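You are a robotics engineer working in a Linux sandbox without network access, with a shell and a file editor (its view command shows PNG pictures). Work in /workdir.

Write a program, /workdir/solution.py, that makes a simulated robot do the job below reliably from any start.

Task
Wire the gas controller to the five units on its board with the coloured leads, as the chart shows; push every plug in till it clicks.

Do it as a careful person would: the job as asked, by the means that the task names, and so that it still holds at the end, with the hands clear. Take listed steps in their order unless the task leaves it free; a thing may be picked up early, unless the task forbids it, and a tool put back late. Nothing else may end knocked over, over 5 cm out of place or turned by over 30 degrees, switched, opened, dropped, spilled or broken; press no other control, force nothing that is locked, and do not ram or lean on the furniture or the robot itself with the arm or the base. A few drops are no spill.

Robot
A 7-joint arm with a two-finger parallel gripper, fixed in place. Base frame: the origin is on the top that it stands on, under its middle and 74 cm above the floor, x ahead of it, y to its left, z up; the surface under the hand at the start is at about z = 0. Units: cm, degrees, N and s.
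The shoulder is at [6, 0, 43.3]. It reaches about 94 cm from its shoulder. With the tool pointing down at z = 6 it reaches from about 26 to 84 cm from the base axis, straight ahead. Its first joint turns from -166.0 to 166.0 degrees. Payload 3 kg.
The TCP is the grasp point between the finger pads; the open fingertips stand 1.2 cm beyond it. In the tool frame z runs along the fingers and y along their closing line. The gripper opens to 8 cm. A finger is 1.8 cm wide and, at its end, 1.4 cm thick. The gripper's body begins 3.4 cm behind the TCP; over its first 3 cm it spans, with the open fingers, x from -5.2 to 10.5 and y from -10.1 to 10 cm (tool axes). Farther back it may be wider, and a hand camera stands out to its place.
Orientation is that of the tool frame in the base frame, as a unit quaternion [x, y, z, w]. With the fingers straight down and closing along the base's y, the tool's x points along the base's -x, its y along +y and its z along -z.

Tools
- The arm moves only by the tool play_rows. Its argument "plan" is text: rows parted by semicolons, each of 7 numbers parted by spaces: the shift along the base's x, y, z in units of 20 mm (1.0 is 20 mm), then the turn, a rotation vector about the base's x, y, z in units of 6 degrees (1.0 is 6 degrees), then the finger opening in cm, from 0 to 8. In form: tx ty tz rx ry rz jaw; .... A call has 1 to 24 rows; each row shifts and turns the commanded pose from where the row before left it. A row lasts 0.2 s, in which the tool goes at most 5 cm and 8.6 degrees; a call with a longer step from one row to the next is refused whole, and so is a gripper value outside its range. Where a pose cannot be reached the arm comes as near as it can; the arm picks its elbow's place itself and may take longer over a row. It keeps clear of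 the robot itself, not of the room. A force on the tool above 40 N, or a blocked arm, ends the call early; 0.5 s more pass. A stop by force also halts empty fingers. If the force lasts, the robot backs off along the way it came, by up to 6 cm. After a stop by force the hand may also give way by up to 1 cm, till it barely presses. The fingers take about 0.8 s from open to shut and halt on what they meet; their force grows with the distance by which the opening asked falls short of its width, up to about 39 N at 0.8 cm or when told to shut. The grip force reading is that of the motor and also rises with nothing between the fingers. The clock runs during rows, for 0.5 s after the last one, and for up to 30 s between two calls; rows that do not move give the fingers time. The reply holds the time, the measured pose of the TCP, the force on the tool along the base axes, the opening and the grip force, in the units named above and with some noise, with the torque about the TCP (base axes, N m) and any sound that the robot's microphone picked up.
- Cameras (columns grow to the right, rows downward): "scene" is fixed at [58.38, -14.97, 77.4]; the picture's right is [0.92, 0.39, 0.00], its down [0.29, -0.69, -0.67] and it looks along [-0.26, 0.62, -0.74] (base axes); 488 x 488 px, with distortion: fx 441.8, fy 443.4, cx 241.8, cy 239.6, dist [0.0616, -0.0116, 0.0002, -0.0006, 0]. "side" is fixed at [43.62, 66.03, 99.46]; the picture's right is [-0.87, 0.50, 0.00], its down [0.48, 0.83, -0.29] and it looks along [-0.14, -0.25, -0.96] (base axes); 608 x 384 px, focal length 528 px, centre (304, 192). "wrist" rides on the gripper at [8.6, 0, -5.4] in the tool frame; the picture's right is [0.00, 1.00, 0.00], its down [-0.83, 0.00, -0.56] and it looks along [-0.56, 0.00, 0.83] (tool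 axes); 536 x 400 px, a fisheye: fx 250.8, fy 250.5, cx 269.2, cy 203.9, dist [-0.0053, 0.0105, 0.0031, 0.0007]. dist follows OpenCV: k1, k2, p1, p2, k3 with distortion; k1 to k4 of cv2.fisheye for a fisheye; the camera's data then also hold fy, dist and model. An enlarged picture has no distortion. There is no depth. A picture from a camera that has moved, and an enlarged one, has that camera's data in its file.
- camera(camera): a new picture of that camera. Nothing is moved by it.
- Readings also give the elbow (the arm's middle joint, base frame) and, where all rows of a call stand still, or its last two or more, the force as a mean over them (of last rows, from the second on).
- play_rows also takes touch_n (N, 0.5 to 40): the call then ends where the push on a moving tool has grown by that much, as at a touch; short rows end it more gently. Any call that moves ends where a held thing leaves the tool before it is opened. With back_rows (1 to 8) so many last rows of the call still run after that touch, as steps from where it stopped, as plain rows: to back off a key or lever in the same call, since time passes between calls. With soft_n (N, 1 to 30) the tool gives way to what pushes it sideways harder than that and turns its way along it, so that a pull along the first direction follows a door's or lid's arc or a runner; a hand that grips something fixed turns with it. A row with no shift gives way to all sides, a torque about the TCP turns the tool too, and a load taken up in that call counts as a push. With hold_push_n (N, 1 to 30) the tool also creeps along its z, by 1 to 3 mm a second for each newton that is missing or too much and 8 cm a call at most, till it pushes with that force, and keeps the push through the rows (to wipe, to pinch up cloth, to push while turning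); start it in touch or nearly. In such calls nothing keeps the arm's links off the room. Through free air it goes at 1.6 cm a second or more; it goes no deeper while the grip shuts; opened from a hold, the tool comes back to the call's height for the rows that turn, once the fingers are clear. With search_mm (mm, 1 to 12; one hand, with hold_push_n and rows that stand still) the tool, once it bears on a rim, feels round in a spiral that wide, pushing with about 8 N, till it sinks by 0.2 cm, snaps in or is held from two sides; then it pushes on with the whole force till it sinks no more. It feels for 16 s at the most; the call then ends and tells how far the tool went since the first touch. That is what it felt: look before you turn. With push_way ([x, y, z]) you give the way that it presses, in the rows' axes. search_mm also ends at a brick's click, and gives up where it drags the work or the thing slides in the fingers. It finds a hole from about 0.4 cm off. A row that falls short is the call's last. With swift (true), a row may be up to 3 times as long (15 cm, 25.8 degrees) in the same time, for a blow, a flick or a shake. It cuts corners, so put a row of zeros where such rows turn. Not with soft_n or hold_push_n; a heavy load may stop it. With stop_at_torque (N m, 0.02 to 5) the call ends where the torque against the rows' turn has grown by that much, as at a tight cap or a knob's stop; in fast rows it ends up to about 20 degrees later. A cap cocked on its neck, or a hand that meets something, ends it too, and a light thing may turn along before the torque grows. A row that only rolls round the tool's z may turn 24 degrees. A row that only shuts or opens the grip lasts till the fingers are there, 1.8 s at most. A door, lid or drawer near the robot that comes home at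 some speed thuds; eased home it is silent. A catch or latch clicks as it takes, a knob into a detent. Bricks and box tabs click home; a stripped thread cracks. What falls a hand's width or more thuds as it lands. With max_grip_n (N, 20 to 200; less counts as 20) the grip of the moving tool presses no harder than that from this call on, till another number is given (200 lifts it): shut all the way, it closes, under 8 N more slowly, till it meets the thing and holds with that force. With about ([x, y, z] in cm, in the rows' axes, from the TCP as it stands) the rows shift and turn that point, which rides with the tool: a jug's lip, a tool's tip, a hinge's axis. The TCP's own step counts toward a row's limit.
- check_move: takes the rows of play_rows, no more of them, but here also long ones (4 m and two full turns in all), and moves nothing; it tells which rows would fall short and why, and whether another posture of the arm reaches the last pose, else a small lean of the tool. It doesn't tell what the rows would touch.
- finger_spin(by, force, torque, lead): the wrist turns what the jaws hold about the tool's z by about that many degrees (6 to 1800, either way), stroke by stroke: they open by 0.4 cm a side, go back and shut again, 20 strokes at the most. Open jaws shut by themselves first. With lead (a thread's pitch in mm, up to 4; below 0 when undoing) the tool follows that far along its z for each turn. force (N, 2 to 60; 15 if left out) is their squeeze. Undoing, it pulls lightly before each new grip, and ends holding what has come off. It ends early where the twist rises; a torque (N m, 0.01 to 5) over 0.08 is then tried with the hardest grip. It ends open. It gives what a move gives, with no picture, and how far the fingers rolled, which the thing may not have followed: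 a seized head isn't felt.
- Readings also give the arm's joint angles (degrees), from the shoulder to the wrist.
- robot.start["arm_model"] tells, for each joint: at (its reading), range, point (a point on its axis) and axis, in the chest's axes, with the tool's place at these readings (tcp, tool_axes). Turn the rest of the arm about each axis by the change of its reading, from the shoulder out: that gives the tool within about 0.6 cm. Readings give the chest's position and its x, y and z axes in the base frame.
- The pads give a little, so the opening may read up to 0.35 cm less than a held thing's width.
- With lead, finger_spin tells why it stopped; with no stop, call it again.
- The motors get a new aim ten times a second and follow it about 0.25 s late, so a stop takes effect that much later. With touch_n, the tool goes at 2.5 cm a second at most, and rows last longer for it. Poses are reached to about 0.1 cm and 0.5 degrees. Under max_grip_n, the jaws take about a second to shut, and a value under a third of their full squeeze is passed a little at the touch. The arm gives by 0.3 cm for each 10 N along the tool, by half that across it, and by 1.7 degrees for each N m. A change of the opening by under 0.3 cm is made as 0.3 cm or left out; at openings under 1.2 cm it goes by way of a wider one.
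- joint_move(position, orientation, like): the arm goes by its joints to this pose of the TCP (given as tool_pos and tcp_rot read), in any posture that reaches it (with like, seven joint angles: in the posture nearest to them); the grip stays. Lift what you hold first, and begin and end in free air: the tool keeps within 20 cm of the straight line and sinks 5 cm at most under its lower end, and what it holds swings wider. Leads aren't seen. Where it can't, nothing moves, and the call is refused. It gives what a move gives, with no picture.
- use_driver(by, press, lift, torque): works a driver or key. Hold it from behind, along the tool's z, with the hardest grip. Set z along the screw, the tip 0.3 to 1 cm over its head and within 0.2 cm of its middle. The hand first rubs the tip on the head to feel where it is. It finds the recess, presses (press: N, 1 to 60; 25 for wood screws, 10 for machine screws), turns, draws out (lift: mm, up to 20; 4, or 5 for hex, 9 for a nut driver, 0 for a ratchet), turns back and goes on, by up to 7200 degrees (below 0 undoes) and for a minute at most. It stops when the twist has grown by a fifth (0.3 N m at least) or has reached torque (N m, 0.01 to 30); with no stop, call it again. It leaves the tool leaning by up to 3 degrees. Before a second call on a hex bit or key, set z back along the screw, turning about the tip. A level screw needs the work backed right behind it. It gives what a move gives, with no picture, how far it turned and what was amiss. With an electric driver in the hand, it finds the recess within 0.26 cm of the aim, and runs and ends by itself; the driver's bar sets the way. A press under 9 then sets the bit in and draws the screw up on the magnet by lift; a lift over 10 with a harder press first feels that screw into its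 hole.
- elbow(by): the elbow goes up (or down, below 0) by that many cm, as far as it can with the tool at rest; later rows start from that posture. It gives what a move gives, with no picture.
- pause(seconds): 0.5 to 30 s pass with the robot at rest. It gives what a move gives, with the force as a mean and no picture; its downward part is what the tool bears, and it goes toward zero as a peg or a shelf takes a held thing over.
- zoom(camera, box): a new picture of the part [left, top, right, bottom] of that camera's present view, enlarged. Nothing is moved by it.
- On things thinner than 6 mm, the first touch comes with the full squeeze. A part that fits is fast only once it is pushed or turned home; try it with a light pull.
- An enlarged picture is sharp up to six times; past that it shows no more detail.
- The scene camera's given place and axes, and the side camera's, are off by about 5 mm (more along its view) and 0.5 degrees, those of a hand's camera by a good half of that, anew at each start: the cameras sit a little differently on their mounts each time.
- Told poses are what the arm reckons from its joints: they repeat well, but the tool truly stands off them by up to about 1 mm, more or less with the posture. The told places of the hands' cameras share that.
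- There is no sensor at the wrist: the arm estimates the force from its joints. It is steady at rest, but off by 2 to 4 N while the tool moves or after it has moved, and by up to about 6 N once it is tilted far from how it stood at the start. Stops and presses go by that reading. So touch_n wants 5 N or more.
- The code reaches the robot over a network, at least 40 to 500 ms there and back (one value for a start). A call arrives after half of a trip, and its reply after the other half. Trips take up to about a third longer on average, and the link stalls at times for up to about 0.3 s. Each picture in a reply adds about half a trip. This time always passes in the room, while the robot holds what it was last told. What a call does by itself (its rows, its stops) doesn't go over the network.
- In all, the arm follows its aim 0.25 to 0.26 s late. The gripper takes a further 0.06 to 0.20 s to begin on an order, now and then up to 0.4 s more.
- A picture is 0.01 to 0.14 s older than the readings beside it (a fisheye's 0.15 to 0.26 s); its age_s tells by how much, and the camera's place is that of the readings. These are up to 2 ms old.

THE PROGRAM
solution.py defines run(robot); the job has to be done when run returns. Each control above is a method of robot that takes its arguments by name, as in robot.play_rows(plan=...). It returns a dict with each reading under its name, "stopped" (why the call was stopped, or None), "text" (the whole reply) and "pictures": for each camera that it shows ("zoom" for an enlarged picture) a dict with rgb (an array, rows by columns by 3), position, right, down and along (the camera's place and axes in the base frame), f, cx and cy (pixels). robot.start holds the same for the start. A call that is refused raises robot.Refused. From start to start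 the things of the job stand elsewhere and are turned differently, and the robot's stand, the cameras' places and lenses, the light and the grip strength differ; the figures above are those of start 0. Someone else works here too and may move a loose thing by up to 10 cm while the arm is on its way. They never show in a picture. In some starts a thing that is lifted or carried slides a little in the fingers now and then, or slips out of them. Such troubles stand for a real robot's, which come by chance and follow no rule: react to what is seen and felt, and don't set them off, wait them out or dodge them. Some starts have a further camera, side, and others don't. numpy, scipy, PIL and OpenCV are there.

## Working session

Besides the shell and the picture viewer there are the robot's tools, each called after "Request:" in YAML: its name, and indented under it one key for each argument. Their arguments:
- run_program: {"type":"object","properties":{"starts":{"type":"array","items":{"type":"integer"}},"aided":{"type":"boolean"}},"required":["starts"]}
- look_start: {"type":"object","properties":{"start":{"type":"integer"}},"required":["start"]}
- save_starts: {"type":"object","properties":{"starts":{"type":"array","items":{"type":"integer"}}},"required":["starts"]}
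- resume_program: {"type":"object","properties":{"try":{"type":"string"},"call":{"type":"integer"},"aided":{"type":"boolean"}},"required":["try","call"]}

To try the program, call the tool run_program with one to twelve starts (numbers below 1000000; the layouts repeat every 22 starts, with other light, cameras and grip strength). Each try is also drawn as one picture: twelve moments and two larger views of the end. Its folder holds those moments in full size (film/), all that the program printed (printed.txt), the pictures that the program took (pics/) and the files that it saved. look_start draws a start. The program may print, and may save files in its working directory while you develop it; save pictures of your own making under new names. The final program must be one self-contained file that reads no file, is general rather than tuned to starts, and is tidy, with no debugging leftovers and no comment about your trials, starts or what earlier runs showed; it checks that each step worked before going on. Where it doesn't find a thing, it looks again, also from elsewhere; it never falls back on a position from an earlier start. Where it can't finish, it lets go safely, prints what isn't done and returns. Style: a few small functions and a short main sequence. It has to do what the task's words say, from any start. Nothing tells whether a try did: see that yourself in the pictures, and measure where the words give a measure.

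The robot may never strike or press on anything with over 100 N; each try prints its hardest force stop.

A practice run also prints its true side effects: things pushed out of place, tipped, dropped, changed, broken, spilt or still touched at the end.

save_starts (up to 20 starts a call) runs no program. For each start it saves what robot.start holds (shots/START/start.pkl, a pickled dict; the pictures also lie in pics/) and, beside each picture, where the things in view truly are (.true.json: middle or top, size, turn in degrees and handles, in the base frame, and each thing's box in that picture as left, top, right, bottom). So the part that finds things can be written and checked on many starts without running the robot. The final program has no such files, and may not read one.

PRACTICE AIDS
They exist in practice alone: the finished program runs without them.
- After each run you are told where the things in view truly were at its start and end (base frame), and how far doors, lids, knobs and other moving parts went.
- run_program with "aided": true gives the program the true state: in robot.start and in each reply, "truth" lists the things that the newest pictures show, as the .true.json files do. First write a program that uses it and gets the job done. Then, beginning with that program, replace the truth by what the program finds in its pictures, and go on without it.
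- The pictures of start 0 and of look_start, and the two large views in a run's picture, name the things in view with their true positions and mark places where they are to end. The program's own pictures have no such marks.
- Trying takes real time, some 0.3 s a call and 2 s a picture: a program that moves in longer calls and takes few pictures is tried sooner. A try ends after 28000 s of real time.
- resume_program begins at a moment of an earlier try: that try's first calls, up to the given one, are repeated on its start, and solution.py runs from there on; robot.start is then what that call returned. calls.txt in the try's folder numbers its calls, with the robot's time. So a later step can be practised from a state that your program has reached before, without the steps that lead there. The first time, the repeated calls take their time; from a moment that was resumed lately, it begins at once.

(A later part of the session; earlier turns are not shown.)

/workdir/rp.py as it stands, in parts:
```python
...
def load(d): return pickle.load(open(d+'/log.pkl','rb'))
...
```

```bash
cd /workdir && cat src/60_act.py src/70_main.py dev.py nt.sh
```

```text
# ---------------------------------------------------------------- handling

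def first_possible(hand, options, blocks):
    """The first of the options (grasp, later grasps...) for which the hand has room and reach. None if there is none."""
    asked = 0
    for grasps in options:
        low, high = hand.wrist_range
        if not all(low - 15 < hand.wrist_angle(g.position, g.angles[0])[0] < high + 15 for g in grasps):
            continue
        if clearance(grasps[0], blocks) < 0.05:
            continue
        if hand.can_reach(*[([*g.position[:2], z], g.angles) for g in grasps for z in (TRAVEL_Z, g.position[2], TRAVEL_Z)]):
            return grasps
        asked += 1
        if asked > 30:
            break
    return None


def plug_grasps(plug):
    point = plug.place - 0.3 * plug.axes[:, 0] + 0.55 * UP
    rolls = (0, 7, -7, 12, -12, 17, -17, 21, -21)
    return list(grasps_along(point, plug.axes[:, 0], rolls, (0, 15, -15), (0, 0.2, 0.4), 2.7))


def grasps_to_insert(bench, plug, y):
    """Pairs of a grasp on the plug and the same grasp at the socket, the handiest first."""
    hand, home, blocks = bench.hand, plug_at_home(bench.board, plug.colour, y), fixed_blocks(bench.board)
    options = []
    for cost, grasp, _ in plug_grasps(plug):
        end = tool_for(home, held_pose(plug, grasp))
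        swing = hand.wrist_angle(end.position, end.angles[0])[1] - hand.wrist_angle(grasp.position, grasp.angles[0])[1]
        options.append((cost + max(abs(swing) - 170, 0) / 5, grasp, end))
    return ((grasp, end) for _, grasp, end in sorted(options, key=lambda o: o[0]) if clearance(end, blocks) > 0.1)


def pick(hand, grasp):
    """Go down to the grasp and shut the fingers; gives their gap, 0 if the way was barred."""
    hand.jaw = grasp.jaw
    hand.go([*grasp.position[:2], TRAVEL_Z], grasp.angles)
    if hand.settle(grasp.position + 2.5 * UP, grasp.angles) and hand.go(grasp.position, step=0.5, touch_n=12):
        return hand.grip(0)
    return 0


def let_go(hand, jaw=3.0):
    """Open the fingers a little and draw them straight up."""
    hand.grip(jaw)
    hand.go(hand.position + 2.5 * UP, step=0.6)
    hand.rise()


def free_spot(bench, plug, least=0.0):
    """An open place on the table for the plug: near it, but at least so far off, and not toward its nose."""
    spots, (x, y, _) = bench.spots, np.moveaxis(bench.board.from_base(bench.spots), -1, 0)
    move, reach = spots - plug.place, np.linalg.norm(spots - bench.hand.shoulder, axis=-1)
    distance = np.linalg.norm(move, axis=-1)
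    faults = [13 - x, x - 25, -32 - y, y - 24, 32 - reach, reach - 72, least - distance, (move @ plug.axes[:, 0]) / 3]
    faults += [np.linalg.norm(spots - home.place, axis=-1) - 0.8 * LEAD_LENGTH
               for home in bench.filled.values() if home.colour == plug.colour]
    score = np.minimum(bench.room, 3.5) - 0.1 * distance - np.maximum(faults, 0).sum(0)
    return spots[np.unravel_index(score.argmax(), score.shape)]


def set_down(bench, plug, grasp):
    """Lay the held plug on an open place, turned as it lay."""
    hand, spot = bench.hand, free_spot(bench, plug)
    target = spot + grasp.position - plug.place
    hand.rise(step=2)
    hand.go([*target[:2], TRAVEL_Z], grasp.angles * [1, 0, 1], step=3)
    hand.go(target + 0.5 * UP, step=1, touch_n=12)
    let_go(hand)


def turn_over(bench, plug, grasp, attempt):
    """Roll a held plug that lay on its side and let it tip onto its broad face."""
    hand, spot = bench.hand, free_spot(bench, plug)
    hand.rise(step=2)
    hand.go([*spot[:2], TRAVEL_Z], grasp.angles * [1, 0, 1], step=3)
    blocks, options = bench.blocks(but=plug), []
    for z, roll in itertools.product(np.arange(6, 10, 0.5), (50, -50)):
        options.append((z + 4 * ((roll > 0) == attempt % 2), Grasp(np.array([*spot[:2], z]), hand.angles + [0, roll, 0], 3)))
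    found = first_possible(hand, [o[1:] for o in sorted(options, key=lambda o: o[0])], blocks)
    note('turn over', found and found[0][:2])
    if found:
        hand.go(hand.position, found[0].angles)
        hand.go(found[0].position, step=1, touch_n=12)
    else:
        hand.go([*spot[:2], 5])
    hand.grip(4)
    hand.go(hand.position - 2.5 * tool_rotation(hand.angles)[:, 2], step=1)
    hand.rise()


def tow(bench, plug):
    """Draw a plug that can't be taken where it lies onto an open place, by its cord. False if there is no hold."""
    hand, board, options = bench.hand, bench.board, []
    x, y, _ = board.from_base(plug.place - 10 * plug.axes[:, 0])
    hand.go(board.to_base([np.clip(x - 3, 10, 18), np.clip(y, -26, 22), 15]), (board.yaw, 0, -18))
    pic = bench.look()
    cord = trace_cord(pic, plug)
    for length, (point, way) in enumerate(cord):
        between = point + grid(np.arange(-1.2, 1.3, 0.2), np.arange(-1.3, 1.4, 0.2), [0])[:, :, 0] @ turn('z', heading(way)).T
        if np.mean(sample(pic, between, pic['lead'] - pic[plug.colour]) > 0.6) < 0.01:
            for cost, grasp, _ in grasps_along(np.array([*point[:2], 0.85]), -way, (0,), (0, 25, -25), (0, 0.12), 2.0):
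                options.append((cost + length / 2 + 3 * (length < 2), grasp, length))
    options.sort(key=lambda o: o[0])
    found = first_possible(hand, (o[1:2] for o in options), bench.blocks())
    tow.dbg = pic, cord
    if not found:
        note('tow: no hold', len(cord), len(options))
        return False
    grasp, length = next(o[1:] for o in options if o[1] is found[0])
    gap = pick(hand, grasp)
    spot = free_spot(bench, plug, least=6)
    note('tow', length, 'gap', gap, 'to', board.from_base(spot))
    if gap > 0.15:
        way = (spot - plug.place) / np.linalg.norm(spot - plug.place)
        target = spot + cord[length][1] * min(length + 2, 6) + way * max(length - 4, 0)
        hand.go(hand.position + 3 * UP, step=1.5)
        hand.go([*target[:2], hand.position[2]], step=1, touch_n=8)
        x, y, _ = board.from_base(hand.position)
        hand.go(board.to_base([min(x, 28), y, hand.position[2]]), step=2)
        hand.go(hand.position - 2 * UP, step=1, touch_n=12)
    let_go(hand, 2.0)
    return True


def push_home(bench, end):
    """Push the held plug from in front of its socket until it clicks. True if it is home."""
    hand, out, snaps = bench.hand, bench.board.axes[:, 0], bench.hand.snaps
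    for options in ({'search_mm': 4}, {}):
        hand.push(-out, 30, **options)
        miss = (hand.pose()[0] - end.position) @ bench.board.axes
        note(' push', options, miss, hand.force(), hand.snaps - snaps)
        if hand.snaps > snaps and miss[0] < 0.4:
            return True
    return False


def insert(bench, colour, y, held):
    """Carry the held plug to a socket and push it home. True if it clicked in."""
    hand, board = bench.hand, bench.board
    out, along = board.axes.T[:2]
    end = tool_for(plug_at_home(board, colour, y), held)
    hand.rise(step=2)
    for nudge in (0, 0.2, -0.2):
        hand.go([*(end.position + 6 * out)[:2], TRAVEL_Z], end.angles, step=3)
        held = measure_hold(bench, colour, held)
        if held is None or not -0.6 < (held[0] @ held[1])[0] < 1.2:
            return False
        end = tool_for(plug_at_home(board, colour, y), held)
        start = end.position + 2.7 * out + bench.side_error * along + nudge * UP
        if (hand.go(start + 3 * UP, end.angles) and hand.go(start, step=0.6, touch_n=12)
                and hand.settle(start, end.angles)):
            hand.go(start - 1.2 * out, step=0.3, touch_n=8)
            if push_home(bench, end):
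                bench.side_error += ((hand.pose()[0] - end.position) @ along - bench.side_error) / min(len(bench.filled) + 1, 3)
                return True
            hand.go(start, step=0.5)
        else:
            note(' blocked', hand.now['stopped'], hand.force())
        hand.rise(step=2)
    return False


def connect(bench, plug, y, attempt):
    """Put a loose plug into a socket, or else leave it better placed for the next attempt."""
    hand, seen = bench.hand, look_closely(bench, plug)
    if seen is None:
        note('not there', look_closely.dbg[1])
        return
    bench.loose = [other for other in bench.loose if other is not plug] + [seen[0]]
    plug, covered = seen
    note('close', plug.colour, 'm%.2f' % look_closely.dbg[1], 'covered' * int(covered), err=plug)
    found = not covered and first_possible(hand, grasps_to_insert(bench, plug, y), bench.blocks(but=plug))
    if not found:
        tow(bench, plug)
        return
    grasp = found[0]
    gap = pick(hand, grasp)
    note('grasp', grasp.angles - [bench.board.yaw, 0, 0], 'gap', gap, hand.force())
    if gap < 1:
        let_go(hand)
    elif abs(gap - SIDE_GAP) < 0.1:
        turn_over(bench, plug, grasp, attempt)
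    elif gap < FLAT_GAP + 0.1 and insert(bench, plug.colour, y, held_pose(plug, Grasp(hand.pose()[0], grasp.angles, gap))):
        bench.filled[y] = plug_at_home(bench.board, plug.colour, y)
        let_go(hand, 2.1)
    elif hand.gap() > 0.3:
        set_down(bench, plug, grasp)


# ---------------------------------------------------------------- the job

def socket_for(bench, plug):
    """Of a lead's two plugs, the one farther along the board goes to the socket farther along."""
    sockets, y = bench.empty_sockets(plug.colour), bench.board.from_base(plug.place)[1]
    others = [bench.board.from_base(p.place)[1] for p in bench.loose if p.colour == plug.colour and p is not plug]
    return sockets[-1] if y > np.mean(others or sockets) else sockets[0]


def next_plug(bench, attempts):
    """Finish a lead before the next, go from the board outward, and put off what has given trouble."""
    def order(plug):
        y = socket_for(bench, plug)
        out = min(bench.board.from_base(p.place)[0] for p in bench.loose if p.colour == plug.colour)
        begun = len(bench.empty_sockets(plug.colour)) == 1
        return (0 if begun else out + 5) + np.linalg.norm(plug.place - bench.board.socket(y)) / 20 + 2 * attempts[y] ** 2

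    plug = min(bench.loose, key=order)
    return plug, socket_for(bench, plug)


def run(robot):
    hand = Hand(robot)
    bench = study_bench(hand)
    if bench is None:
        print('Not done: the board or the chart could not be made out; no lead is connected.')
        return
    note('board', bench.board.origin, round(bench.board.yaw, 2), hand.mount_error)
    attempts = Counter()
    for turn_number in range(24):
        if len(bench.filled) == 10:
            break
        survey(bench, shift=(0, 3, -3)[turn_number % 3])
        note('loose', *['%s(%.0f,%.0f)' % (p.colour[0], *bench.board.from_base(p.place)[:2]) for p in bench.loose],
             '' if len(bench.loose) + len(bench.filled) == 10 else 'MISSING')
        if bench.loose:
            plug, y = next_plug(bench, attempts)
            note('== %s to %.0f' % (plug.colour, y), attempts[y])
            connect(bench, plug, y, attempts[y])
            attempts[y] += 1
    hand.grip(8)
    hand.rise()
    hand.go(bench.board.to_base([16, 0, 28]), (bench.board.yaw, 0, 0))
    missing = [colour for colour in COLOURS if bench.empty_sockets(colour)]
    print('Not done: these leads are not fully connected: ' + ', '.join(missing) if missing else 'All five leads are connected.')


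# ---- development recorder
import pickle, traceback
np.set_printoptions(precision=2,suppress=True,linewidth=200)
REC=[]
def note(*a,err=None):
    r=REC[0]; s=' '.join(str(x) for x in a)
    if err is not None:
        T=[t for t in r.log[-1][2].get('truth',[]) if t['name']==err.colour+' plug']
        if T:
            t=min(T,key=lambda t:np.linalg.norm(t['centre']-err.place))
            s+=' err %s yaw %.1f pitch %.1f/%s z%s'%(((err.place+.33*err.axes[:,0]-t['centre'])@turn('z',heading(err.axes[:,0]))).round(2),wrap(heading(err.axes[:,0])-t['yaw']-90),np.degrees(np.arcsin(err.axes[2,0])),t['tilt'],t['centre'][2])
    r.notes.append('%d %s'%(len(r.log)-1,s))
class Rec:
    def __init__(s, robot):
        s.r=robot; s.start=robot.start; s.Refused=robot.Refused; s.log=[('start',{},s.slim(robot.start))]; s.notes=[]
    def slim(s,rep):
        rep=dict(rep); rep['pictures']={c:{**p,'rgb':cv2.imencode('.png',np.ascontiguousarray(p['rgb']))[1]} for c,p in rep.get('pictures',{}).items()}; return rep
    def __getattr__(s,name):
        def call(**k):
            rep=getattr(s.r,name)(**k); s.log.append((name,k,s.slim(rep)))
            if rep.get('stopped') or 'out of reach' in rep['text'] and name!='check_move': note('   !',rep.get('stopped') or [l for l in rep['text'].split('\n') if 'reach' in l][0][50:150],rep['ft_force'],np.round(rep['tool_pos'],1))
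            if 'heard' in rep['text'] and 'heard: snap\n' not in rep['text']+'\n': note('   ',[l for l in rep['text'].split('\n') if 'heard' in l])
            return rep
        return call
_run=run
def run(robot):
    rec=Rec(robot); REC[:]=[rec]
    try: _run(rec)
    except Exception: print(traceback.format_exc()[-700:])
    finally: pickle.dump(rec.log,open('log.pkl','wb')); open('notes.txt','w').write('\n'.join(rec.notes)+'\n')
# compact notes: only the unusual lines
for d in "$@"; do echo "### $d"; grep -v -e 'loose.* $' -e 'it sank and' -e 'hold [a-z]* m\(1.00\|0.9\|0.8\)' $d/notes.txt | sed "s/{'search_mm': 4}/S/; s/ yaw / y/; s/ pitch / p/; s/stopped in row [0-9]*: //; s/the force on the tool changed by as much as was asked; the commanded pose now lies on the row's line, [^[]*/TOUCH /; s/(1 is at the shoulder)//; s/   */ /g" | cut -c1-140; done
```

```bash
cd /workdir && ls runs runs/013_start20 runs/015_start20; cat xb.py; cat rp.py; cat calls.py; cat t_hold.py; cat mkhold.py; sh nt.sh runs/013_start13 | head -80
```

```text
runs:
002_start1
004_start0
005_start0
006_start0
007_start0
008_start0
009_start13
009_start17
009_start18
009_start20
009_start4
009_start6
009_start8
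009_start9
010_start0
011_start3
012_start3
013_start13
013_start20
013_start3
014_start20
015_start20

runs/013_start20:
calls.txt
film
film.png
log.pkl
notes.txt
pics
printed.txt
solution.py

runs/015_start20:
calls.txt
film
film.png
printed.txt
solution.py
import numpy as np
np.set_printoptions(precision=2,suppress=True,linewidth=200)
def run(robot):
    def mv(d,n=1,jaw=0,rot=(0,0,0),**k):
        d=np.array(d,float)/n/2; w=np.array(rot,float)/n/6
        r=robot.play_rows(plan='; '.join(['%f %f %f %f %f %f %f'%(*d,*w,jaw)]*n+['0 0 0 0 0 0 %f'%jaw]*2),**k)
        print(d*n*2,r['tool_pos'],r['ft_force'],r['torque'],r['finger_gap'],'snap' in r['text'],r['stopped'] or ''); return r
import pickle,cv2,numpy as np
def fat(rep):
    rep=dict(rep); rep['pictures']={c:{**p,'rgb':cv2.imdecode(p['rgb'],1)} for c,p in rep.get('pictures',{}).items()}; return rep
def load(d): return pickle.load(open(d+'/log.pkl','rb'))
def pics(d):
    "all hand pictures of a run, with tool pose and truth"
    from scipy.spatial.transform import Rotation
    out=[];now=None
    for i,(n,k,rep) in enumerate(load(d)):
        if 'tool_pos' in rep: now=rep
        if n=='start': continue
        for c,p in fat(rep)['pictures'].items():
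            if c in('wrist','zoom'):
                out.append({**p,'told':p,'pose':(np.array(now['tool_pos'],float),Rotation.from_quat(now['tcp_rot']).as_matrix()),'truth':rep.get('truth'),'call':i,'kind':c,'gap':now['finger_gap']})
    return out
class Replay:
    class Refused(Exception): pass
    def __init__(s,d): s.log=load(d); s.start=fat(s.log[0][2]); s.i=0
    def __getattr__(s,name):
        def call(**k):
            s.i+=1
            if s.i>=len(s.log) or s.log[s.i][0]!=name: raise KeyboardInterrupt('replay diverged at %d'%s.i)
            return fat(s.log[s.i][2])
        return call
import rp,sys,numpy as np
np.set_printoptions(precision=2,suppress=True,linewidth=220)
L=rp.load(sys.argv[1])
for rg in sys.argv[2:]:
  a,b=map(int,rg.split('-'))
  for i in range(a,b+1):
    n,k,r=L[i]
    if 'tool_pos' not in r: print(i,n,r['text'][:150] if n=='check_move' else ''); continue
    ex=[l for l in r['text'].split('\n') if not l.startswith(('time','tool_pos','tcp_rot','ft_f','torq','finger','joint','elbow','chest','truth','stops'))]
    print(i,r['time'],{x:v for x,v in k.items() if x not in('plan','push_way')},r['tool_pos'],'F',r['ft_force'],'T',r['torque'],'g',r['finger_gap'],r['finger_force'],' | '.join(e[:70] for e in ex))
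import lib,sys; from lib import *; import pickle; from mont import mont; from t_dim import draw
np.set_printoptions(precision=2,suppress=True,linewidth=200)
S=pickle.load(open('hold.pkl','rb')); rng=np.random.default_rng(0); ims=[]
for kind in sys.argv[1:]:
  E={}
  for k,d,i,c,ps,tab,t in S:
    if k!=kind or (k=='close' and t['centre'][2]!=.8): continue
    ps=[paint(p,tab) for p in ps]; R=turn('z',t['yaw']+90)@turn('y',t['tilt']-90); x=np.array(t['centre'])-.33*R[:,0]
    for rep in range(2 if k=='hold' else 1):
        g=x+R@(rng.normal(size=3)*[.2,.03,.12]); pose,m=fit_plug(ps,c,(g,R),IN_FINGERS if k=='hold' else ANYWHERE)
        e=(pose[0]-x)@R; E.setdefault(c,[]).append([*e,np.degrees(np.arcsin(pose[1][2,0]-R[2,0])),m])
    im=ps[-1]['rgb'].copy(); draw(im,ps[-1],pose); ims.append((np.abs(e).max(),im[60:476,90:446]))
  for c,e in E.items(): print(kind,c,len(e),'mean',np.mean(e,0),'max',np.abs(e).max(0)[:4],'minm %.2f'%np.min(e,0)[4])
ims.sort(key=lambda x:-x[0]); mont([i[1] for i in ims[:5]],5,'v/m.png',.85)
# collect in-hand zooms with truth
from lib import *; import rp,pickle,sys,re
S=[]
for d in sys.argv[1:]:
    R=rp.Replay(d); hand=Hand(R); bench=study_bench(hand)
    P={p['call']:p for p in rp.pics(d)}
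    for l in open(d+'/notes.txt'):
        m=re.match(r'(\d+) (hold|close) (\w+)',l)
        if not m: continue
        i=int(m[1]); ps=[hand.corrected(P[i])] if m[2]=='hold' else [hand.corrected(P[i-2]),hand.corrected(P[i])]
        T=[t for t in ps[-1]['truth'] if t['name']==m[3]+' plug']
        if not T: continue
        t=min(T,key=lambda t:np.linalg.norm(project(ps[-1],t['centre'])-268))
        for p in ps: p.pop('told')
        S.append((m[2],d,i,m[3],ps,bench.table,t))
pickle.dump(S,open('hold.pkl','wb')); print(len(S))
### runs/013_start13
19 board [20.04 45.05 0. ] -0.13 [-0.1 -0.01 0.58 -0.1 -0.21 0.1 ]
26 == blue to 15 0
30 close blue m1.00 err [ 0.11 0.04 -0.03] y1.6 p-2.1/90 z0.8
36 grasp [-89.27 -12. 5.91] gap 1.73 [-0.7 1.4 3.2]
45 push S [-0.22 -0.05 0.05] [ 2.5 1. -0.6] 1
55 loose g(21,-28) w(15,11) y(19,19) g(27,18) w(14,-35) r(9,32) y(11,-27) r(10,-15) MISSING
55 == red to 22 0
59 close red m1.00 err [ 0.04 -0.07 0. ] y0.6 p-2.4/90 z0.8
66 grasp [-87.31 -7. 12.61] gap 1.72 [-1. 1. 3.5]
75 push S [ 0.1 -0.06 -0.13] [2.6 0.4 1.6] 1
85 == red to 0 0
89 close red m0.81 covered err [-0.08 -0.02 0.02] y-2.2 p-4.0/90 z0.8
97 tow 13 gap 0.0 to [14.75 -6.5 0.8 ]
107 == blue to 3 0
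111 close blue m1.00 err [ 0.01 -0.04 -0.05] y-0.2 p-0.0/90 z0.8
117 grasp [67.91 12. -0.01] gap 1.73 [-0.8 2.2 2.1]
119 ! w 9 (row 9: joint 5, 6 at its end ; short by 2.3 cm and 6.0 degrees) [-0.9, 1.0, 1.6] [27.3 43.5 12. ]
121 ! w 1 (row 1: joint 5, 6 at its end ; short by 1.2 cm and 2.0 degrees) [0.0, -0.1, 2.8] [26.3 44.9 10.3]
121 blocked None [ 0. -0.1 2.8]
123 ! w 1 (row 1: joint 5, 6 at its end ; short by 2.0 cm and 5.0 degrees) [-0.2, 2.0, -0.3] [26.2 44.8 11.9]
125 ! w 1 (row 1: joint 5, 6 at its end ; short by 1.0 cm and 2.0 degrees) [0.6, 1.4, 0.1] [25.6 45.7 10.2]
125 blocked None [0.6 1.4 0.1]
127 ! w 1 (row 1: joint 5, 6 at its end ; short by 1.9 cm and 3.0 degrees) [2.4, 1.2, 0.1] [25.5 45.6 11.9]
129 ! w 1 (row 1: joint 5, 6 at its end ; short by 0.9 cm and 2.0 degrees) [-0.7, -0.9, 0.9] [25.1 46.3 10.2]
129 blocked None [-0.7 -0.9 0.9]
140 ! w 5 (row 5: joint 5, 6 at its end ; short by 1.6 cm and 0.0 degrees) [1.0, 0.3, -0.5] [37. 42.8 18. ]
142 ! w 1 (row 1: joint 5, 6 at its end ; short by 3.5 cm and 0.0 degrees) [0.2, 0.0, 1.9] [36.9 43.2 18.1]
143 == red to 0 1
147 close red m0.81 err [-0. -0.05 0.02] y-1.1 p-1.9/90 z0.8
203 ! TOUCH [-1.2, 1.9, 3.7] [30.1 37. 1.6]
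203 tow 4 gap 0 to [14.25 -8.75 0.8 ]
213 == blue to 3 1
217 close blue m0.96 err [ 0.06 -0.07 0. ] y-0.5 p-0.1/89 z0.8
223 grasp [56.58 0. 7.88] gap 1.72 [0.5 0.6 2.4]
232 push S [-0.14 -0.04 0.02] [1.3 1.7 0.5] 1
242 == red to 0 2
246 close red m0.69 err [-0.03 -0.03 -0.02] y0.1 p-0.5/90 z0.8
252 grasp [92.2 0. 7.51] gap 1.72 [-0.2 1.1 2. ]
261 push S [ 0.21 -0.06 -0.01] [2.6 0.9 1.6] 0
266 push {} [ 0.08 -0.08 -0.02] [7.8 1.3 1. ] 1
276 == yellow to 30 0
280 close yellow m0.97 err [ 0.1 -0.04 0. ] y0.3 p-1.3/90 z0.8
286 grasp [-93.57 0. 6.67] gap 1.72 [0.2 0.7 1.5]
295 push S [-0.22 -0.04 0.03] [1.7 2.5 0.3] 1
305 == yellow to 6 0
309 close yellow m1.00 err [-0.04 -0.02 -0.02] y-0.8 p-0.7/90 z0.8
315 grasp [77.29 0. 7.31] gap 1.72 [0.6 1.9 2.7]
324 push S [-0.28 -0.11 0.13] [2.3 1.7 1.6] 1
334 == white to -25 0
338 close white m0.96 err [ 0.01 -0.03 0. ] y-1.2 p-1.8/90 z0.8
344 grasp [86.88 0. 6.24] gap 1.72 [0.4 2.6 2.1]
353 push S [-0.07 -0.07 0.02] [1.8 0.7 0.8] 1
363 == white to -3 0
367 close white m0.95 err [0.1 0.04 0.09] y0.5 p-0.8/90 z0.8
373 grasp [-120.41 0. 7.19] gap 1.72 [1.2 2.5 2.8]
382 push S [-0.25 -0.06 0.05] [1.9 0.7 0.6] 1
392 == green to -16 0
396 close green m1.00 err [ 0.02 -0.09 0. ] y-0.9 p-1.1/90 z0.8
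402 grasp [81.18 0. 6.86] gap 1.72 [0.4 2.6 2.7]
411 push S [-0.16 -0.08 0.06] [1.5 1.2 0.8] 1
421 == green to -6 0
425 close green m0.80 err [0.06 0.01 0.07] y-0.5 p-2.3/90 z0.8
431 grasp [-95.34 0. 5.69] gap 1.72 [-0.2 1.2 1.2]
440 push S [-0.17 -0.08 0.04] [1.7 1.3 0.4] 1
```

View /workdir/start0/pics/000_scene.png

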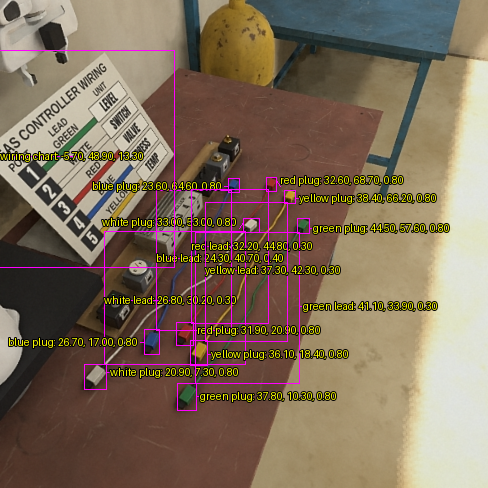

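View /workdir/runs/013_start13/film.png

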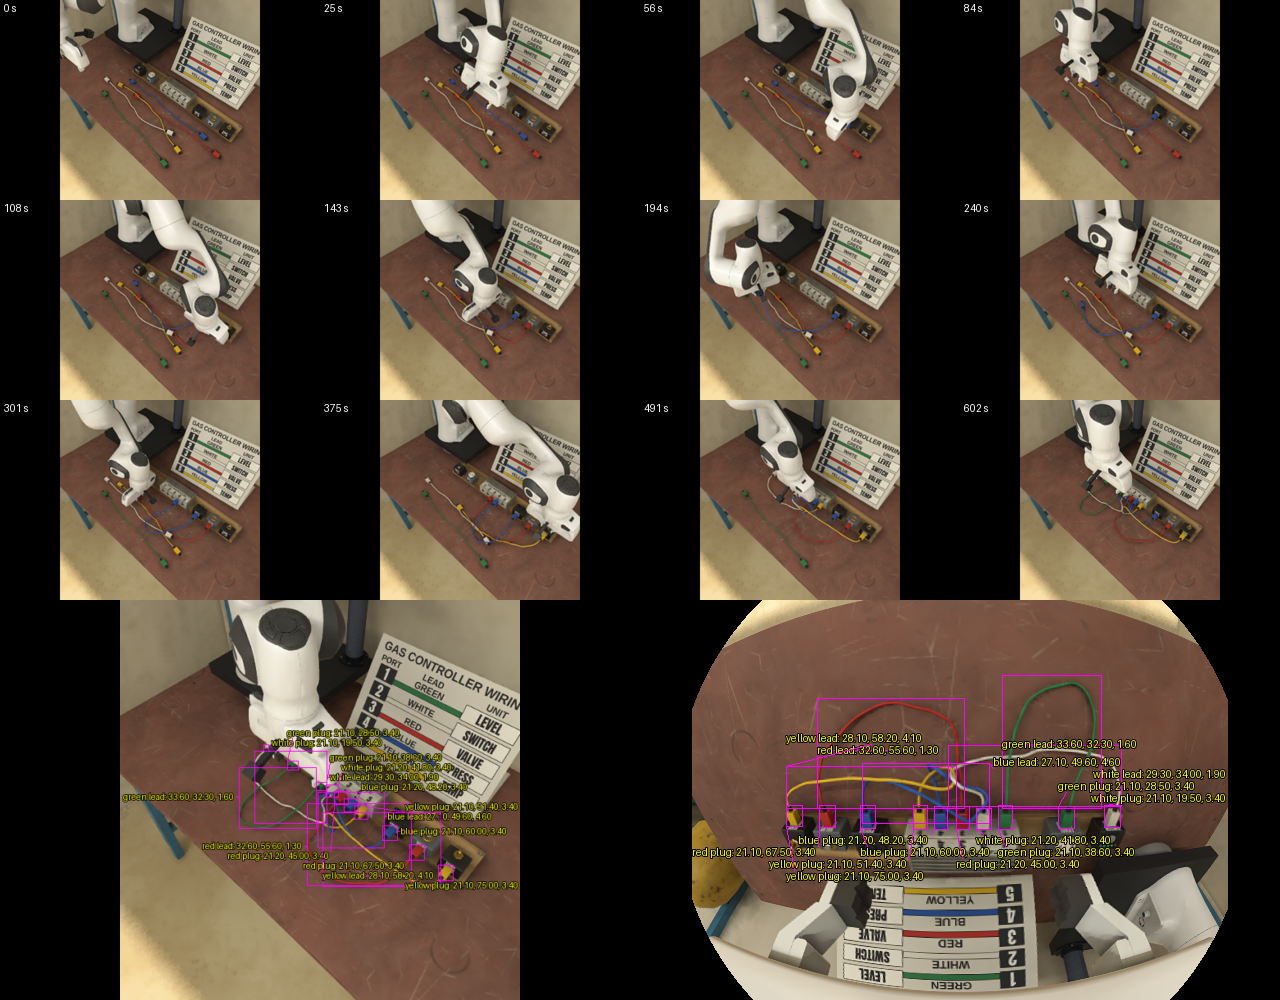

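```bash
cd /workdir && sh nt.sh runs/013_start20 runs/013_start3 | cut -c1-110 | head -150; tail -3 runs/013_start13/calls.txt | cut -c1-200; python -c "
import rp,numpy as np
L=rp.load('runs/013_start13'); print(L[0][2]['arm_model']); print(L[-1][2]['time'])"
```

```text
### runs/013_start20
18 board [ 44.96 -20.05 0. ] -90.04 [-0.07 0.04 0.3 -0.26 -0.18 0.11]
25 == red to 23 0
29 close red m1.00 err [-0. 0.01 0. ] y1.1 p-0.8/90 z0.8
35 grasp [269.12 -17. 7.23] gap 1.86 [2. 0.3 1.2]
48 == red to 0 0
52 close red m0.65 err [0.01 0.09 0.17] y-0.5 p-1.8/89 z0.8
58 grasp [69.57 12. 6.16] gap 1.8 [-0.5 0.8 4.2]
67 push S [-0.12 0.02 0.14] [ 2.3 -3.5 -0.1] 0
72 push {} [-0.21 -0.02 0.12] [ 2.1 -8.9 1.6] 1
82 == red to 23 1
86 close red m0.85 err [ 0.07 0.03 -0.12] y89.8 p-3.0/88 z1.0
92 grasp [227.87 0. 5.05] gap 1.53 [ 0.4 -1.1 1.1]
95 turn over (array([ 67.45, -35.57, 6. ]), array([137.83, -50. , 5.05]))
107 == red to 23 2
111 close red m0.69 err [ 0.01 -0.08 0.02] y89.4 p-1.8/89 z0.9
117 grasp [215.43 0. 6.17] gap 1.53 [1.1 0.5 0.9]
120 turn over (array([ 66.95, -35.82, 6. ]), array([125.39, 50. , 6.17]))
132 == blue to 15 0
136 close blue m0.98 err [ 0.02 -0. 0.11] y0.5 p-1.0/90 z0.8
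142 grasp [-81.44 -7. 6.99] gap 1.77 [1.5 0.4 3.4]
151 push S [-0.04 0.02 0.19] [ 0.3 -2.3 -0.8] 0
156 push {} [-0.08 0.01 0.17] [-0.9 -9.6 -0.8] 0
166 push S [ 0.04 -0.01 0.13] [ 2.9 -1.4 0.9] 0
171 push {} [ 0. -0.03 0.13] [ 2.1 -9.5 1.4] 0
181 push S [-0.14 -0. 0.04] [ 1.8 -2.1 0. ] 1
191 == blue to 3 0
195 close blue m1.00 err [ 0.1 -0.04 0.04] y-1.5 p-1.2/90 z0.8
200 ! TOUCH [1.9, 0.0, 0.9] [ 24.4 -24.8 1.9]
200 grasp [70.57 12. 6.83] gap 0 [1.9 0. 0.9]
210 == blue to 3 1
214 close blue m1.00 err [ 0.09 -0.06 -0.02] y-1.1 p-0.6/90 z0.8
220 grasp [70.97 12. -0.59] gap 1.83 [0.5 1.8 4.6]
230 ! w 6 (row 6: joint 5, 6 at its end ; short by 1.8 cm and 0.0 degrees) [0.2, 0.7, 1.1] [ 46.3 -37.1 18.1]
232 ! w 1 (row 1: joint 5, 6 at its end ; short by 3.5 cm and 0.0 degrees) [0.0, -1.0, 0.1] [ 46.7 -37. 18.2]
233 == blue to 3 2
237 close blue m1.00 err [ 0.07 -0.08 0.1 ] y-1.4 p-2.2/90 z0.8
243 grasp [96.62 0. 5.79] gap 1.71 [ 1.2 -0.3 1.4]
245 ! w 5 (row 5: joint 5, 6 at its end ; short by 2.1 cm and 7.0 degrees) [1.8, -0.3, 0.7] [ 30.9 -32.3 11.8]
247 ! w 2 (row 2: joint 5, 6 at its end ; short by 2.2 cm and 8.0 degrees) [1.2, -0.4, 1.0] [ 32.6 -31.4 11.3]
247 blocked None [ 1.2 -0.4 1. ]
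249 ! w 1 (row 1: joint 5, 6 at its end ; short by 2.0 cm and 7.0 degrees) [0.3, -1.2, 1.3] [ 32.6 -31.3 11.9]
251 ! w 2 (row 2: joint 5, 6 at its end ; short by 2.2 cm and 8.0 degrees) [-0.1, -1.1, 0.4] [ 34.4 -30.4 11.3
251 blocked None [-0.1 -1.1 0.4]
253 ! w 1 (row 1: joint 5, 6 at its end ; short by 2.1 cm and 8.0 degrees) [1.1, -0.5, -0.3] [ 34.3 -30.2 11.9
255 ! w 2 (row 2: joint 5, 6 at its end ; short by 2.3 cm and 8.0 degrees) [-0.1, -1.2, 0.9] [ 36.2 -29.4 11.1
255 blocked None [-0.1 -1.2 0.9]
269 == white to -25 0
273 close white m1.00 err [ 0.09 -0. 0.01] y-1.0 p-0.8/90 z0.8
279 grasp [84.06 7. 7.23] gap 1.77 [ 1. -2.2 2.8]
288 push S [-0.41 -0.01 0.08] [ 2.2 -2.7 -1. ] 1
297 ! w 1 (row 1: joint 5, 6 at its end ; short by 1.0 cm and 0.0 degrees) [-1.0, 0.0, 0.0] [ 47.7 -34. 18.1]
298 == white to -3 0
299 ! w 1 (row 1: joint 5, 6 at its end ; short by 1.8 cm and 1.0 degrees) [-0.8, -2.0, -0.2] [ 48.6 -33.5 17.
301 ! w 1 (row 1: joint 5, 6 at its end ; short by 3.4 cm and 1.0 degrees) [-0.4, -0.7, 0.9] [ 49.1 -33.4 17.2
302 close white m0.99 err [-0. 0.05 0.1 ] y1.1 p-1.5/90 z0.8
366 tow: no hold 36 1188
368 ! w 1 (row 1: joint 5, 6 at its end ; short by 2.0 cm and 0.0 degrees) [-1.0, -0.6, -0.2] [ 50.1 -32.8 15.
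370 ! w 1 (row 1: joint 5, 6 at its end ; short by 0.9 cm and 0.0 degrees) [0.3, -0.6, 0.1] [ 49.2 -34.2 16.3]
373 == white to -3 1
374 ! w 7 (row 7: joint 5, 6 at its end ; short by 1.0 cm and 0.0 degrees) [0.9, -0.3, 0.3] [ 49.7 -32.4 12.9]
376 ! w 1 (row 1: joint 5, 6 at its end ; short by 3.0 cm and 0.0 degrees) [-0.9, -0.5, 0.0] [ 50. -32.4 13. ]
377 close white m1.00 err [-0.02 0.01 0.07] y1.1 p-1.7/90 z0.8
441 tow: no hold 36 1188
443 ! w 1 (row 1: joint 5, 6 at its end ; short by 2.3 cm and 0.0 degrees) [0.6, -1.9, 0.0] [ 50.2 -32.4 15.4]
448 == white to -3 2
452 close white m1.00 err [-0.02 0.01 0.05] y1.0 p-0.4/90 z0.8
458 grasp [-83.96 21. 7.6 ] gap 0.0 [ 1.3 0.5 10. ]
468 == red to 23 3
472 close red m0.85 err [ 0.06 -0.06 0.05] y-5.2 p1.9/90 z0.9
478 grasp [227.89 0. 9.93] gap 1.53 [ 1.3 -0.9 1.1]
481 turn over (array([ 67.7 , -35.32, 6.5 ]), array([137.85, -50. , 9.93]))
488 ! w 10 (row 10: the arm is stretched; short by 0.4 cm and 4.0 degrees) [1.7, 0.2, -0.6] [ 67.6 -36.6 14.8]
493 == white to -3 3
497 close white m0.95 err [-0.04 0.04 0.05] y1.2 p-0.2/90 z0.8
505 tow 2 gap 0.3 to [24.5 2. 0.8]
519 == blue to 3 3
523 close blue m1.00 err [ 0.06 -0.02 0.14] y-1.0 p-8.9/83 z0.9
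529 grasp [85.99 0. -0.87] gap 1.74 [ 2.1 -0.3 0.6]
538 push S [-0.17 -0.01 0.09] [ 1.9 -2.2 0.4] 1
548 == yellow to 30 0
552 close yellow m1.00 err [-0.05 0.02 0.03] y0.8 p-0.9/90 z0.8
558 grasp [-83.14 0. 7.09] gap 1.71 [ 0.7 -0.2 1.5]
567 push S [-0.1 -0.08 0.06] [ 0.3 -2.3 -0.6] 1
577 == yellow to 6 0
581 close yellow m1.00 err [ 0.06 -0.03 0.1 ] y-0.3 p-0.3/91 z0.8
587 grasp [109.78 0. 7.69] gap 1.74 [ 1.2 -0.9 3.8]
596 push S [-0.27 -0.02 0.08] [ 2. -0.8 0. ] 1
606 == green to -16 0
610 close green m1.00 err [0.07 0.01 0.1 ] y-1.0 p-0.9/90 z0.8
616 grasp [105.02 0. 7.09] gap 1.71 [ 1.2 -1.2 1.2]
626 push S [-0.24 0. 0.23] [-0.6 1.6 -0.4] 1
636 == green to -6 0
640 close green m1.00 err [ 0.04 -0.01 -0. ] y0.8 p-1.3/89 z0.8
646 grasp [268.85 0. 6.67] gap 1.74 [ 2.1 -0.5 0.5]
655 push S [-0.17 -0. 0.03] [ 2.8 -1.5 -0.9] 1
665 == red to 23 4
669 close red m0.82 err [ 0.07 0.07 -0.04] y-27.7 p3.2/90 z0.9
675 grasp [269.3 0. 11.18] gap 1.53 [ 2.3 -0.2 0.7]
678 turn over (array([ 67.7 , -37.07, 6.5 ]), array([179.26, 50. , 11.18]))
690 == white to -3 4
694 close white m0.97 err [ 0.04 0.01 -0. ] y0.3 p-10.8/80 z1.4
700 grasp [254.39 0. -2.84] gap 1.74 [1.4 0.3 1.4]
708 ! TOUCH [0.6, -3.7, -1.0] [ 41.7 -23.9 4.6]
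709 push S [0.73 0.04 0.03] [ 0.4 -1.2 0. ] 0
714 push {} [0.56 0.05 0.26] [ 0.6 -7.5 1.9] 0
724 push S [-0.15 0.01 0.2 ] [ 4.4 -2.1 -1. ] 0
729 push {} [-0.2 0.01 0.21] [ 3.3 -8.2 0.7] 0
738 ! TOUCH [2.9, -2.9, -0.8] [ 41.7 -23.9 4.5]
739 push S [-0.27 0.02 -0.01] [ 0.1 -2.7 3.3] 1
749 == red to 23 5
753 close red m0.99 err [ 0.03 -0. 0.02] y0.6 p-1.8/90 z0.8
760 grasp [254.62 0. 13.2 ] gap 1.74 [ 1.4 -0.3 0.8]
769 push S [ 0.21 -0.01 -0.27] [ 1.4 -2.2 -1.2] 1
### runs/013_start3
19 board [20. 45.02 0. ] 0.07 [ 0.17 0.13 0.28 0.04 0.09 -0.17]
26 == blue to 15 0
30 close blue m1.00 err [0.03 0.11 0.02] y1.7 p-1.1/90 z0.8
36 grasp [-89.41 -12. 6.86] gap 1.73 [1.8 0.9 3.6]
45 push S [-0.13 0.01 0.06] [ 3. 0.3 -0.4] 1
55 == blue to 3 0
59 close blue m1.00 err [ 0.03 -0.03 0.04] y-1.3 p-0.8/90 z0.8
65 grasp [62.6 12. 7.17] gap 1.7 [-1.6 1.8 1.3]
74 push S [-0.11 -0.01 0.08] [2.6 0.6 1.5] 1
84 == red to 23 0
88 close red m1.00 err [ 0.22 0.11 -0.17] y0.6 p-1.0/90 z0.8
94 grasp [-90.5 0. 6.96] gap 1.7 [0.1 0.4 0.3]
103 push S [-0.17 -0.01 -0.04] [-1.2 0.3 0.7] 1
113 == red to 0 0
117 close red m0.98 err [ 0.02 -0.07 0.01] y-0.3 p0.2/90 z0.8
123 grasp [80.62 7. 8.22] gap 1.73 [0.3 1.1 2. ]
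132 push S [ 0.47 -0.01 -0.1 ] [-1.2 2.3 -1.5] 0
137 push {} [ 0.44 -0.01 -0.11] [ 5.8 2.8 -0.9] 0
149 push S [ 1.51 -0.32 0.97] [ 4.4 0. -0.3] 0
154 push {} [ 1.51 -0.33 1.05] [9. 0.1 0.8] 0
164 push S [ 0.53 -0.02 -0.16] [-0.4 0. 0.1] 1
169 push {} [ 0.47 -0. -0.19] [5.9 0.5 0.8] 1
170 ['heard: pop']
184 == red to 0 1
188 close red m1.00 err [ 0.01 -0.04 -0.06] y0.3 p-8.9/80 z1.0
194 grasp [81.25 0. -0.94] gap 1.7 [1.2 0.5 2. ]
202 ! TOUCH [-1.3, 0.9, 1.6] [23.8 45. 4.6]
203 push S [ 0.34 -0.04 -0.1 ] [3.3 0.9 0.3] 1
213 == white to -25 0
217 close white m0.96 err [-0.03 -0.07 -0.07] y-1.1 p0.8/90 z0.8
223 grasp [86.83 0. 8.83] gap 1.7 [-0.5 -1.3 2.7]
232 push S [ 0.06 -0.01 0.12] [ 0.7 -2.8 0.4] 0
237 push {} [ 0.01 -0.01 0.1 ] [ 3. -0.3 1.1] 0
247 push S [ 0.14 -0.02 0.12] [2.3 1. 2.3] 0
252 push {} [ 0.09 -0.03 0.12] [7.1 3.7 4.8] 0
444 599.0 s play_rows
445 600.1 s play_rows
446 602.3 s play_rows
{'at': [25.21, -2.05, 1.12, 134.58, 0.05, 47.5, 26.31], 'range': [[-164.0, 164.0], [-99.0, 99.0], [-164.0, 164.0], [6.0, 174.0], [-164.0, 164.0], [-33.0, 179.0], [-209.0, 119.0]], 'point': [[6.0, 0.0, 0.0], [6.0, 0.0, 0.0], [4.98, -0.48, 31.58], [12.37, 3.18, 31.88], [42.73, 18.19, 12.0], [42.73, 18.19, 12.0], [50.62, 22.08, 1.3]], 'axis': [[0.0, 0.0, 1.0], [-0.4259, 0.9047, 0.0], [-0.0323, -0.0152, 0.9994], [-0.4436, 0.8962, -0.0007], [0.6607, 0.3264, -0.676], [-0.4431, 0.8965, -0.0001], [-0.0004, -0.0003, -1.0]], 'slides': [False, False, False, False, False, False, False], 'tcp': [50.62, 22.08, -8.7], 'tool_axes': [[-1.0, 0.0002, 0.0004], [0.0002, 1.0, -0.0003], [-0.0004, -0.0003, -1.0]]}
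602.3
```

```bash
cd /workdir && cat lay.py; python -c "
import pickle,json,glob
for s in (6,13,17,18,20):
    T={}
    for f in glob.glob('shots/%d/pics/*.true.json'%s)+glob.glob('shots/%d/*.true.json'%s):
        d=json.load(open(f)); d=d if isinstance(d,list) else d.get('things',d)
        for t in d:
            if 'plug' in t['name']: T[(t['name'],tuple(t['centre']))]=t
    print(s,[(k[0][:-5],k[1],t['yaw'],t['tilt']) for k,t in T.items() if k[1][2]!=.8])
print(t)
"
```

```text
from lib import *; import pickle; from tr import truth
def layout(s):
    T=truth(s)
    d=pickle.load(open(f'shots/{s}/start.pkl','rb'))
    return d,T
if __name__=='__main__':
  out={}
  for s in range(22):
    d,T=layout(s)
    if s+22<40: T=T+layout(s+22)[1]
    o,yaw,_=board_guesses([p for c,p in d['pictures'].items() if c!='wrist'])[0]
    if abs(yaw)<30: o,yaw=np.array([20.,45,0]),0
    else: o,yaw=np.array([45. if abs(o[0]-45)<2.5 else 50.,-20,0]),-90
    B=Board(o,yaw); P={}
    for t in T:
        if 'plug' in t['name']:
            c=np.array(t['centre']); k=t['name'][:-5]
            if all(np.linalg.norm(c-q[1])>1.5 for q in P.get(k,[])): P.setdefault(k,[]).append((k,c,t['yaw']+90,t['tilt']))
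    out[s]=(o,yaw,P)
    print(s,o[:2],yaw,' '.join('%s(%.0f,%.0f|%.0f%s)'%(k[0],*B.from_base(c)[:2],wrap(y-yaw),'' if abs(c[2]-.8)<.01 else ' z%.1f t%.0f'%(c[2],t)) for col in COLOURS for k,c,y,t in sorted(P.get(col,[]),key=lambda q:B.from_base(q[1])[1])))
  pickle.dump(out,open('lay.pkl','wb'))
6 [('white', (23.4, 57.6, 0.9), 25.0, 87)]
13 [('yellow', (31.3, 17.8, 0.9), -170.0, 83)]
17 [('white', (23.5, 53.4, 1.0), 41.0, 88)]
18 [('blue', (21.7, 31.3, 0.9), 94.0, 90), ('blue', (25.0, 79.1, 0.9), 37.0, 90), ('yellow', (25.7, 58.7, 1.1), -7.0, 90)]
20 [('blue', (65.1, -28.1, 0.9), -57.0, 86)]
{'name': 'yellow plug', 'centre': [60.5, -37.3, 0.8], 'size': [1.8, 1.6, 4.4], 'yaw': -82.0, 'tilt': 90, 'foot_top_z': [0.0, 1.6], 'box': [263, 323, 286, 343]}
```

```bash
cd /workdir && python -c "
import pickle,json,glob
for s in range(22):
    T={}
    for f in glob.glob('shots/%d/pics/*.true.json'%s)+glob.glob('shots/%d/pics/*.true.json'%(s+22)):
        d=json.load(open(f)); d=d if isinstance(d,list) else d.get('things',d)
        for t in d:
            if 'plug' in t['name']: T[(t['name'],tuple(t['centre']))]=t
    for k,t in T.items():
        if k[1][2]!=.8 or t['foot_top_z']!=[0,1.6]: print(s,{a:b for a,b in t.items() if a!='box'})
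"; python lay.py | grep -E '^(18|6|17) '
```

```text
0 {'name': 'blue plug', 'centre': [26.7, 17.0, 0.8], 'size': [1.8, 1.6, 4.4], 'yaw': -173.0, 'tilt': 89, 'foot_top_z': [0.0, 1.7]}
1 {'name': 'yellow plug', 'centre': [37.3, 26.7, 0.8], 'size': [1.8, 1.6, 4.4], 'yaw': 157.0, 'tilt': 89, 'foot_top_z': [0.0, 1.7]}
4 {'name': 'red plug', 'centre': [73.9, -26.6, 0.8], 'size': [1.8, 1.6, 4.4], 'yaw': -104.0, 'tilt': 88, 'foot_top_z': [0.0, 1.7]}
6 {'name': 'white plug', 'centre': [23.4, 57.6, 0.9], 'size': [1.8, 1.6, 4.4], 'yaw': 25.0, 'tilt': 87, 'foot_top_z': [-0.1, 1.8]}
6 {'name': 'blue plug', 'centre': [42.8, 36.6, 0.8], 'size': [1.8, 1.6, 4.4], 'yaw': -117.0, 'tilt': 91, 'foot_top_z': [0.0, 1.7]}
6 {'name': 'white plug', 'centre': [23.4, 57.5, 0.9], 'size': [1.8, 1.6, 4.4], 'yaw': 25.0, 'tilt': 87, 'foot_top_z': [-0.1, 1.8]}
12 {'name': 'white plug', 'centre': [35.2, 61.9, 0.8], 'size': [1.8, 1.6, 4.4], 'yaw': -2.0, 'tilt': 89, 'foot_top_z': [0.0, 1.7]}
12 {'name': 'red plug', 'centre': [33.0, 21.3, 0.8], 'size': [1.8, 1.6, 4.4], 'yaw': -164.0, 'tilt': 89, 'foot_top_z': [0.0, 1.7]}
12 {'name': 'red plug', 'centre': [35.5, 66.7, 0.8], 'size': [1.8, 1.6, 4.4], 'yaw': -32.0, 'tilt': 88, 'foot_top_z': [0.0, 1.7]}
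12 {'name': 'yellow plug', 'centre': [38.5, 34.0, 0.8], 'size': [1.8, 1.6, 4.4], 'yaw': -174.0, 'tilt': 88, 'foot_top_z': [0.0, 1.7]}
13 {'name': 'yellow plug', 'centre': [31.3, 17.8, 0.9], 'size': [1.8, 1.6, 4.4], 'yaw': -170.0, 'tilt': 83, 'foot_top_z': [-0.1, 2.0]}
15 {'name': 'yellow plug', 'centre': [28.0, 24.0, 0.8], 'size': [1.8, 1.6, 4.4], 'yaw': 156.0, 'tilt': 88, 'foot_top_z': [0.0, 1.7]}
17 {'name': 'white plug', 'centre': [23.5, 53.4, 1.0], 'size': [1.8, 1.6, 4.4], 'yaw': 41.0, 'tilt': 88, 'foot_top_z': [0.0, 2.0]}
18 {'name': 'blue plug', 'centre': [21.7, 31.3, 0.9], 'size': [1.8, 1.6, 4.4], 'yaw': 94.0, 'tilt': 90, 'foot_top_z': [0.0, 1.8]}
18 {'name': 'blue plug', 'centre': [25.0, 79.1, 0.9], 'size': [1.8, 1.6, 4.4], 'yaw': 37.0, 'tilt': 90, 'foot_top_z': [0.0, 1.8]}
18 {'name': 'yellow plug', 'centre': [25.7, 58.7, 1.1], 'size': [1.8, 1.6, 4.4], 'yaw': -7.0, 'tilt': 90, 'foot_top_z': [0.0, 2.2]}
19 {'name': 'blue plug', 'centre': [25.8, 15.6, 0.8], 'size': [1.8, 1.6, 4.4], 'yaw': -167.0, 'tilt': 89, 'foot_top_z': [0.0, 1.7]}
20 {'name': 'green plug', 'centre': [30.6, -39.9, 0.8], 'size': [1.8, 1.6, 4.4], 'yaw': 86.0, 'tilt': 88, 'foot_top_z': [0.0, 1.7]}
20 {'name': 'blue plug', 'centre': [65.1, -28.1, 0.9], 'size': [1.8, 1.6, 4.4], 'yaw': -57.0, 'tilt': 86, 'foot_top_z': [-0.1, 1.8]}
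20 {'name': 'red plug', 'centre': [28.2, -23.0, 0.8], 'size': [1.8, 1.6, 4.4], 'yaw': 70.0, 'tilt': 88, 'foot_top_z': [0.0, 1.7]}
21 {'name': 'white plug', 'centre': [22.2, 52.3, 0.8], 'size': [1.8, 1.6, 4.4], 'yaw': 14.0, 'tilt': 88, 'foot_top_z': [0.0, 1.7]}
21 {'name': 'red plug', 'centre': [30.3, 29.4, 0.8], 'size': [1.8, 1.6, 4.4], 'yaw': 178.0, 'tilt': 89, 'foot_top_z': [0.0, 1.7]}Traceback (most recent call last):
  File "/workdir/lay.py", line 11, in <module>
    o,yaw,_=board_guesses([p for c,p in d['pictures'].items() if c!='wrist'])[0]
    ^^^^^^^
ValueError: not enough values to unpack (expected 3, got 2)
```

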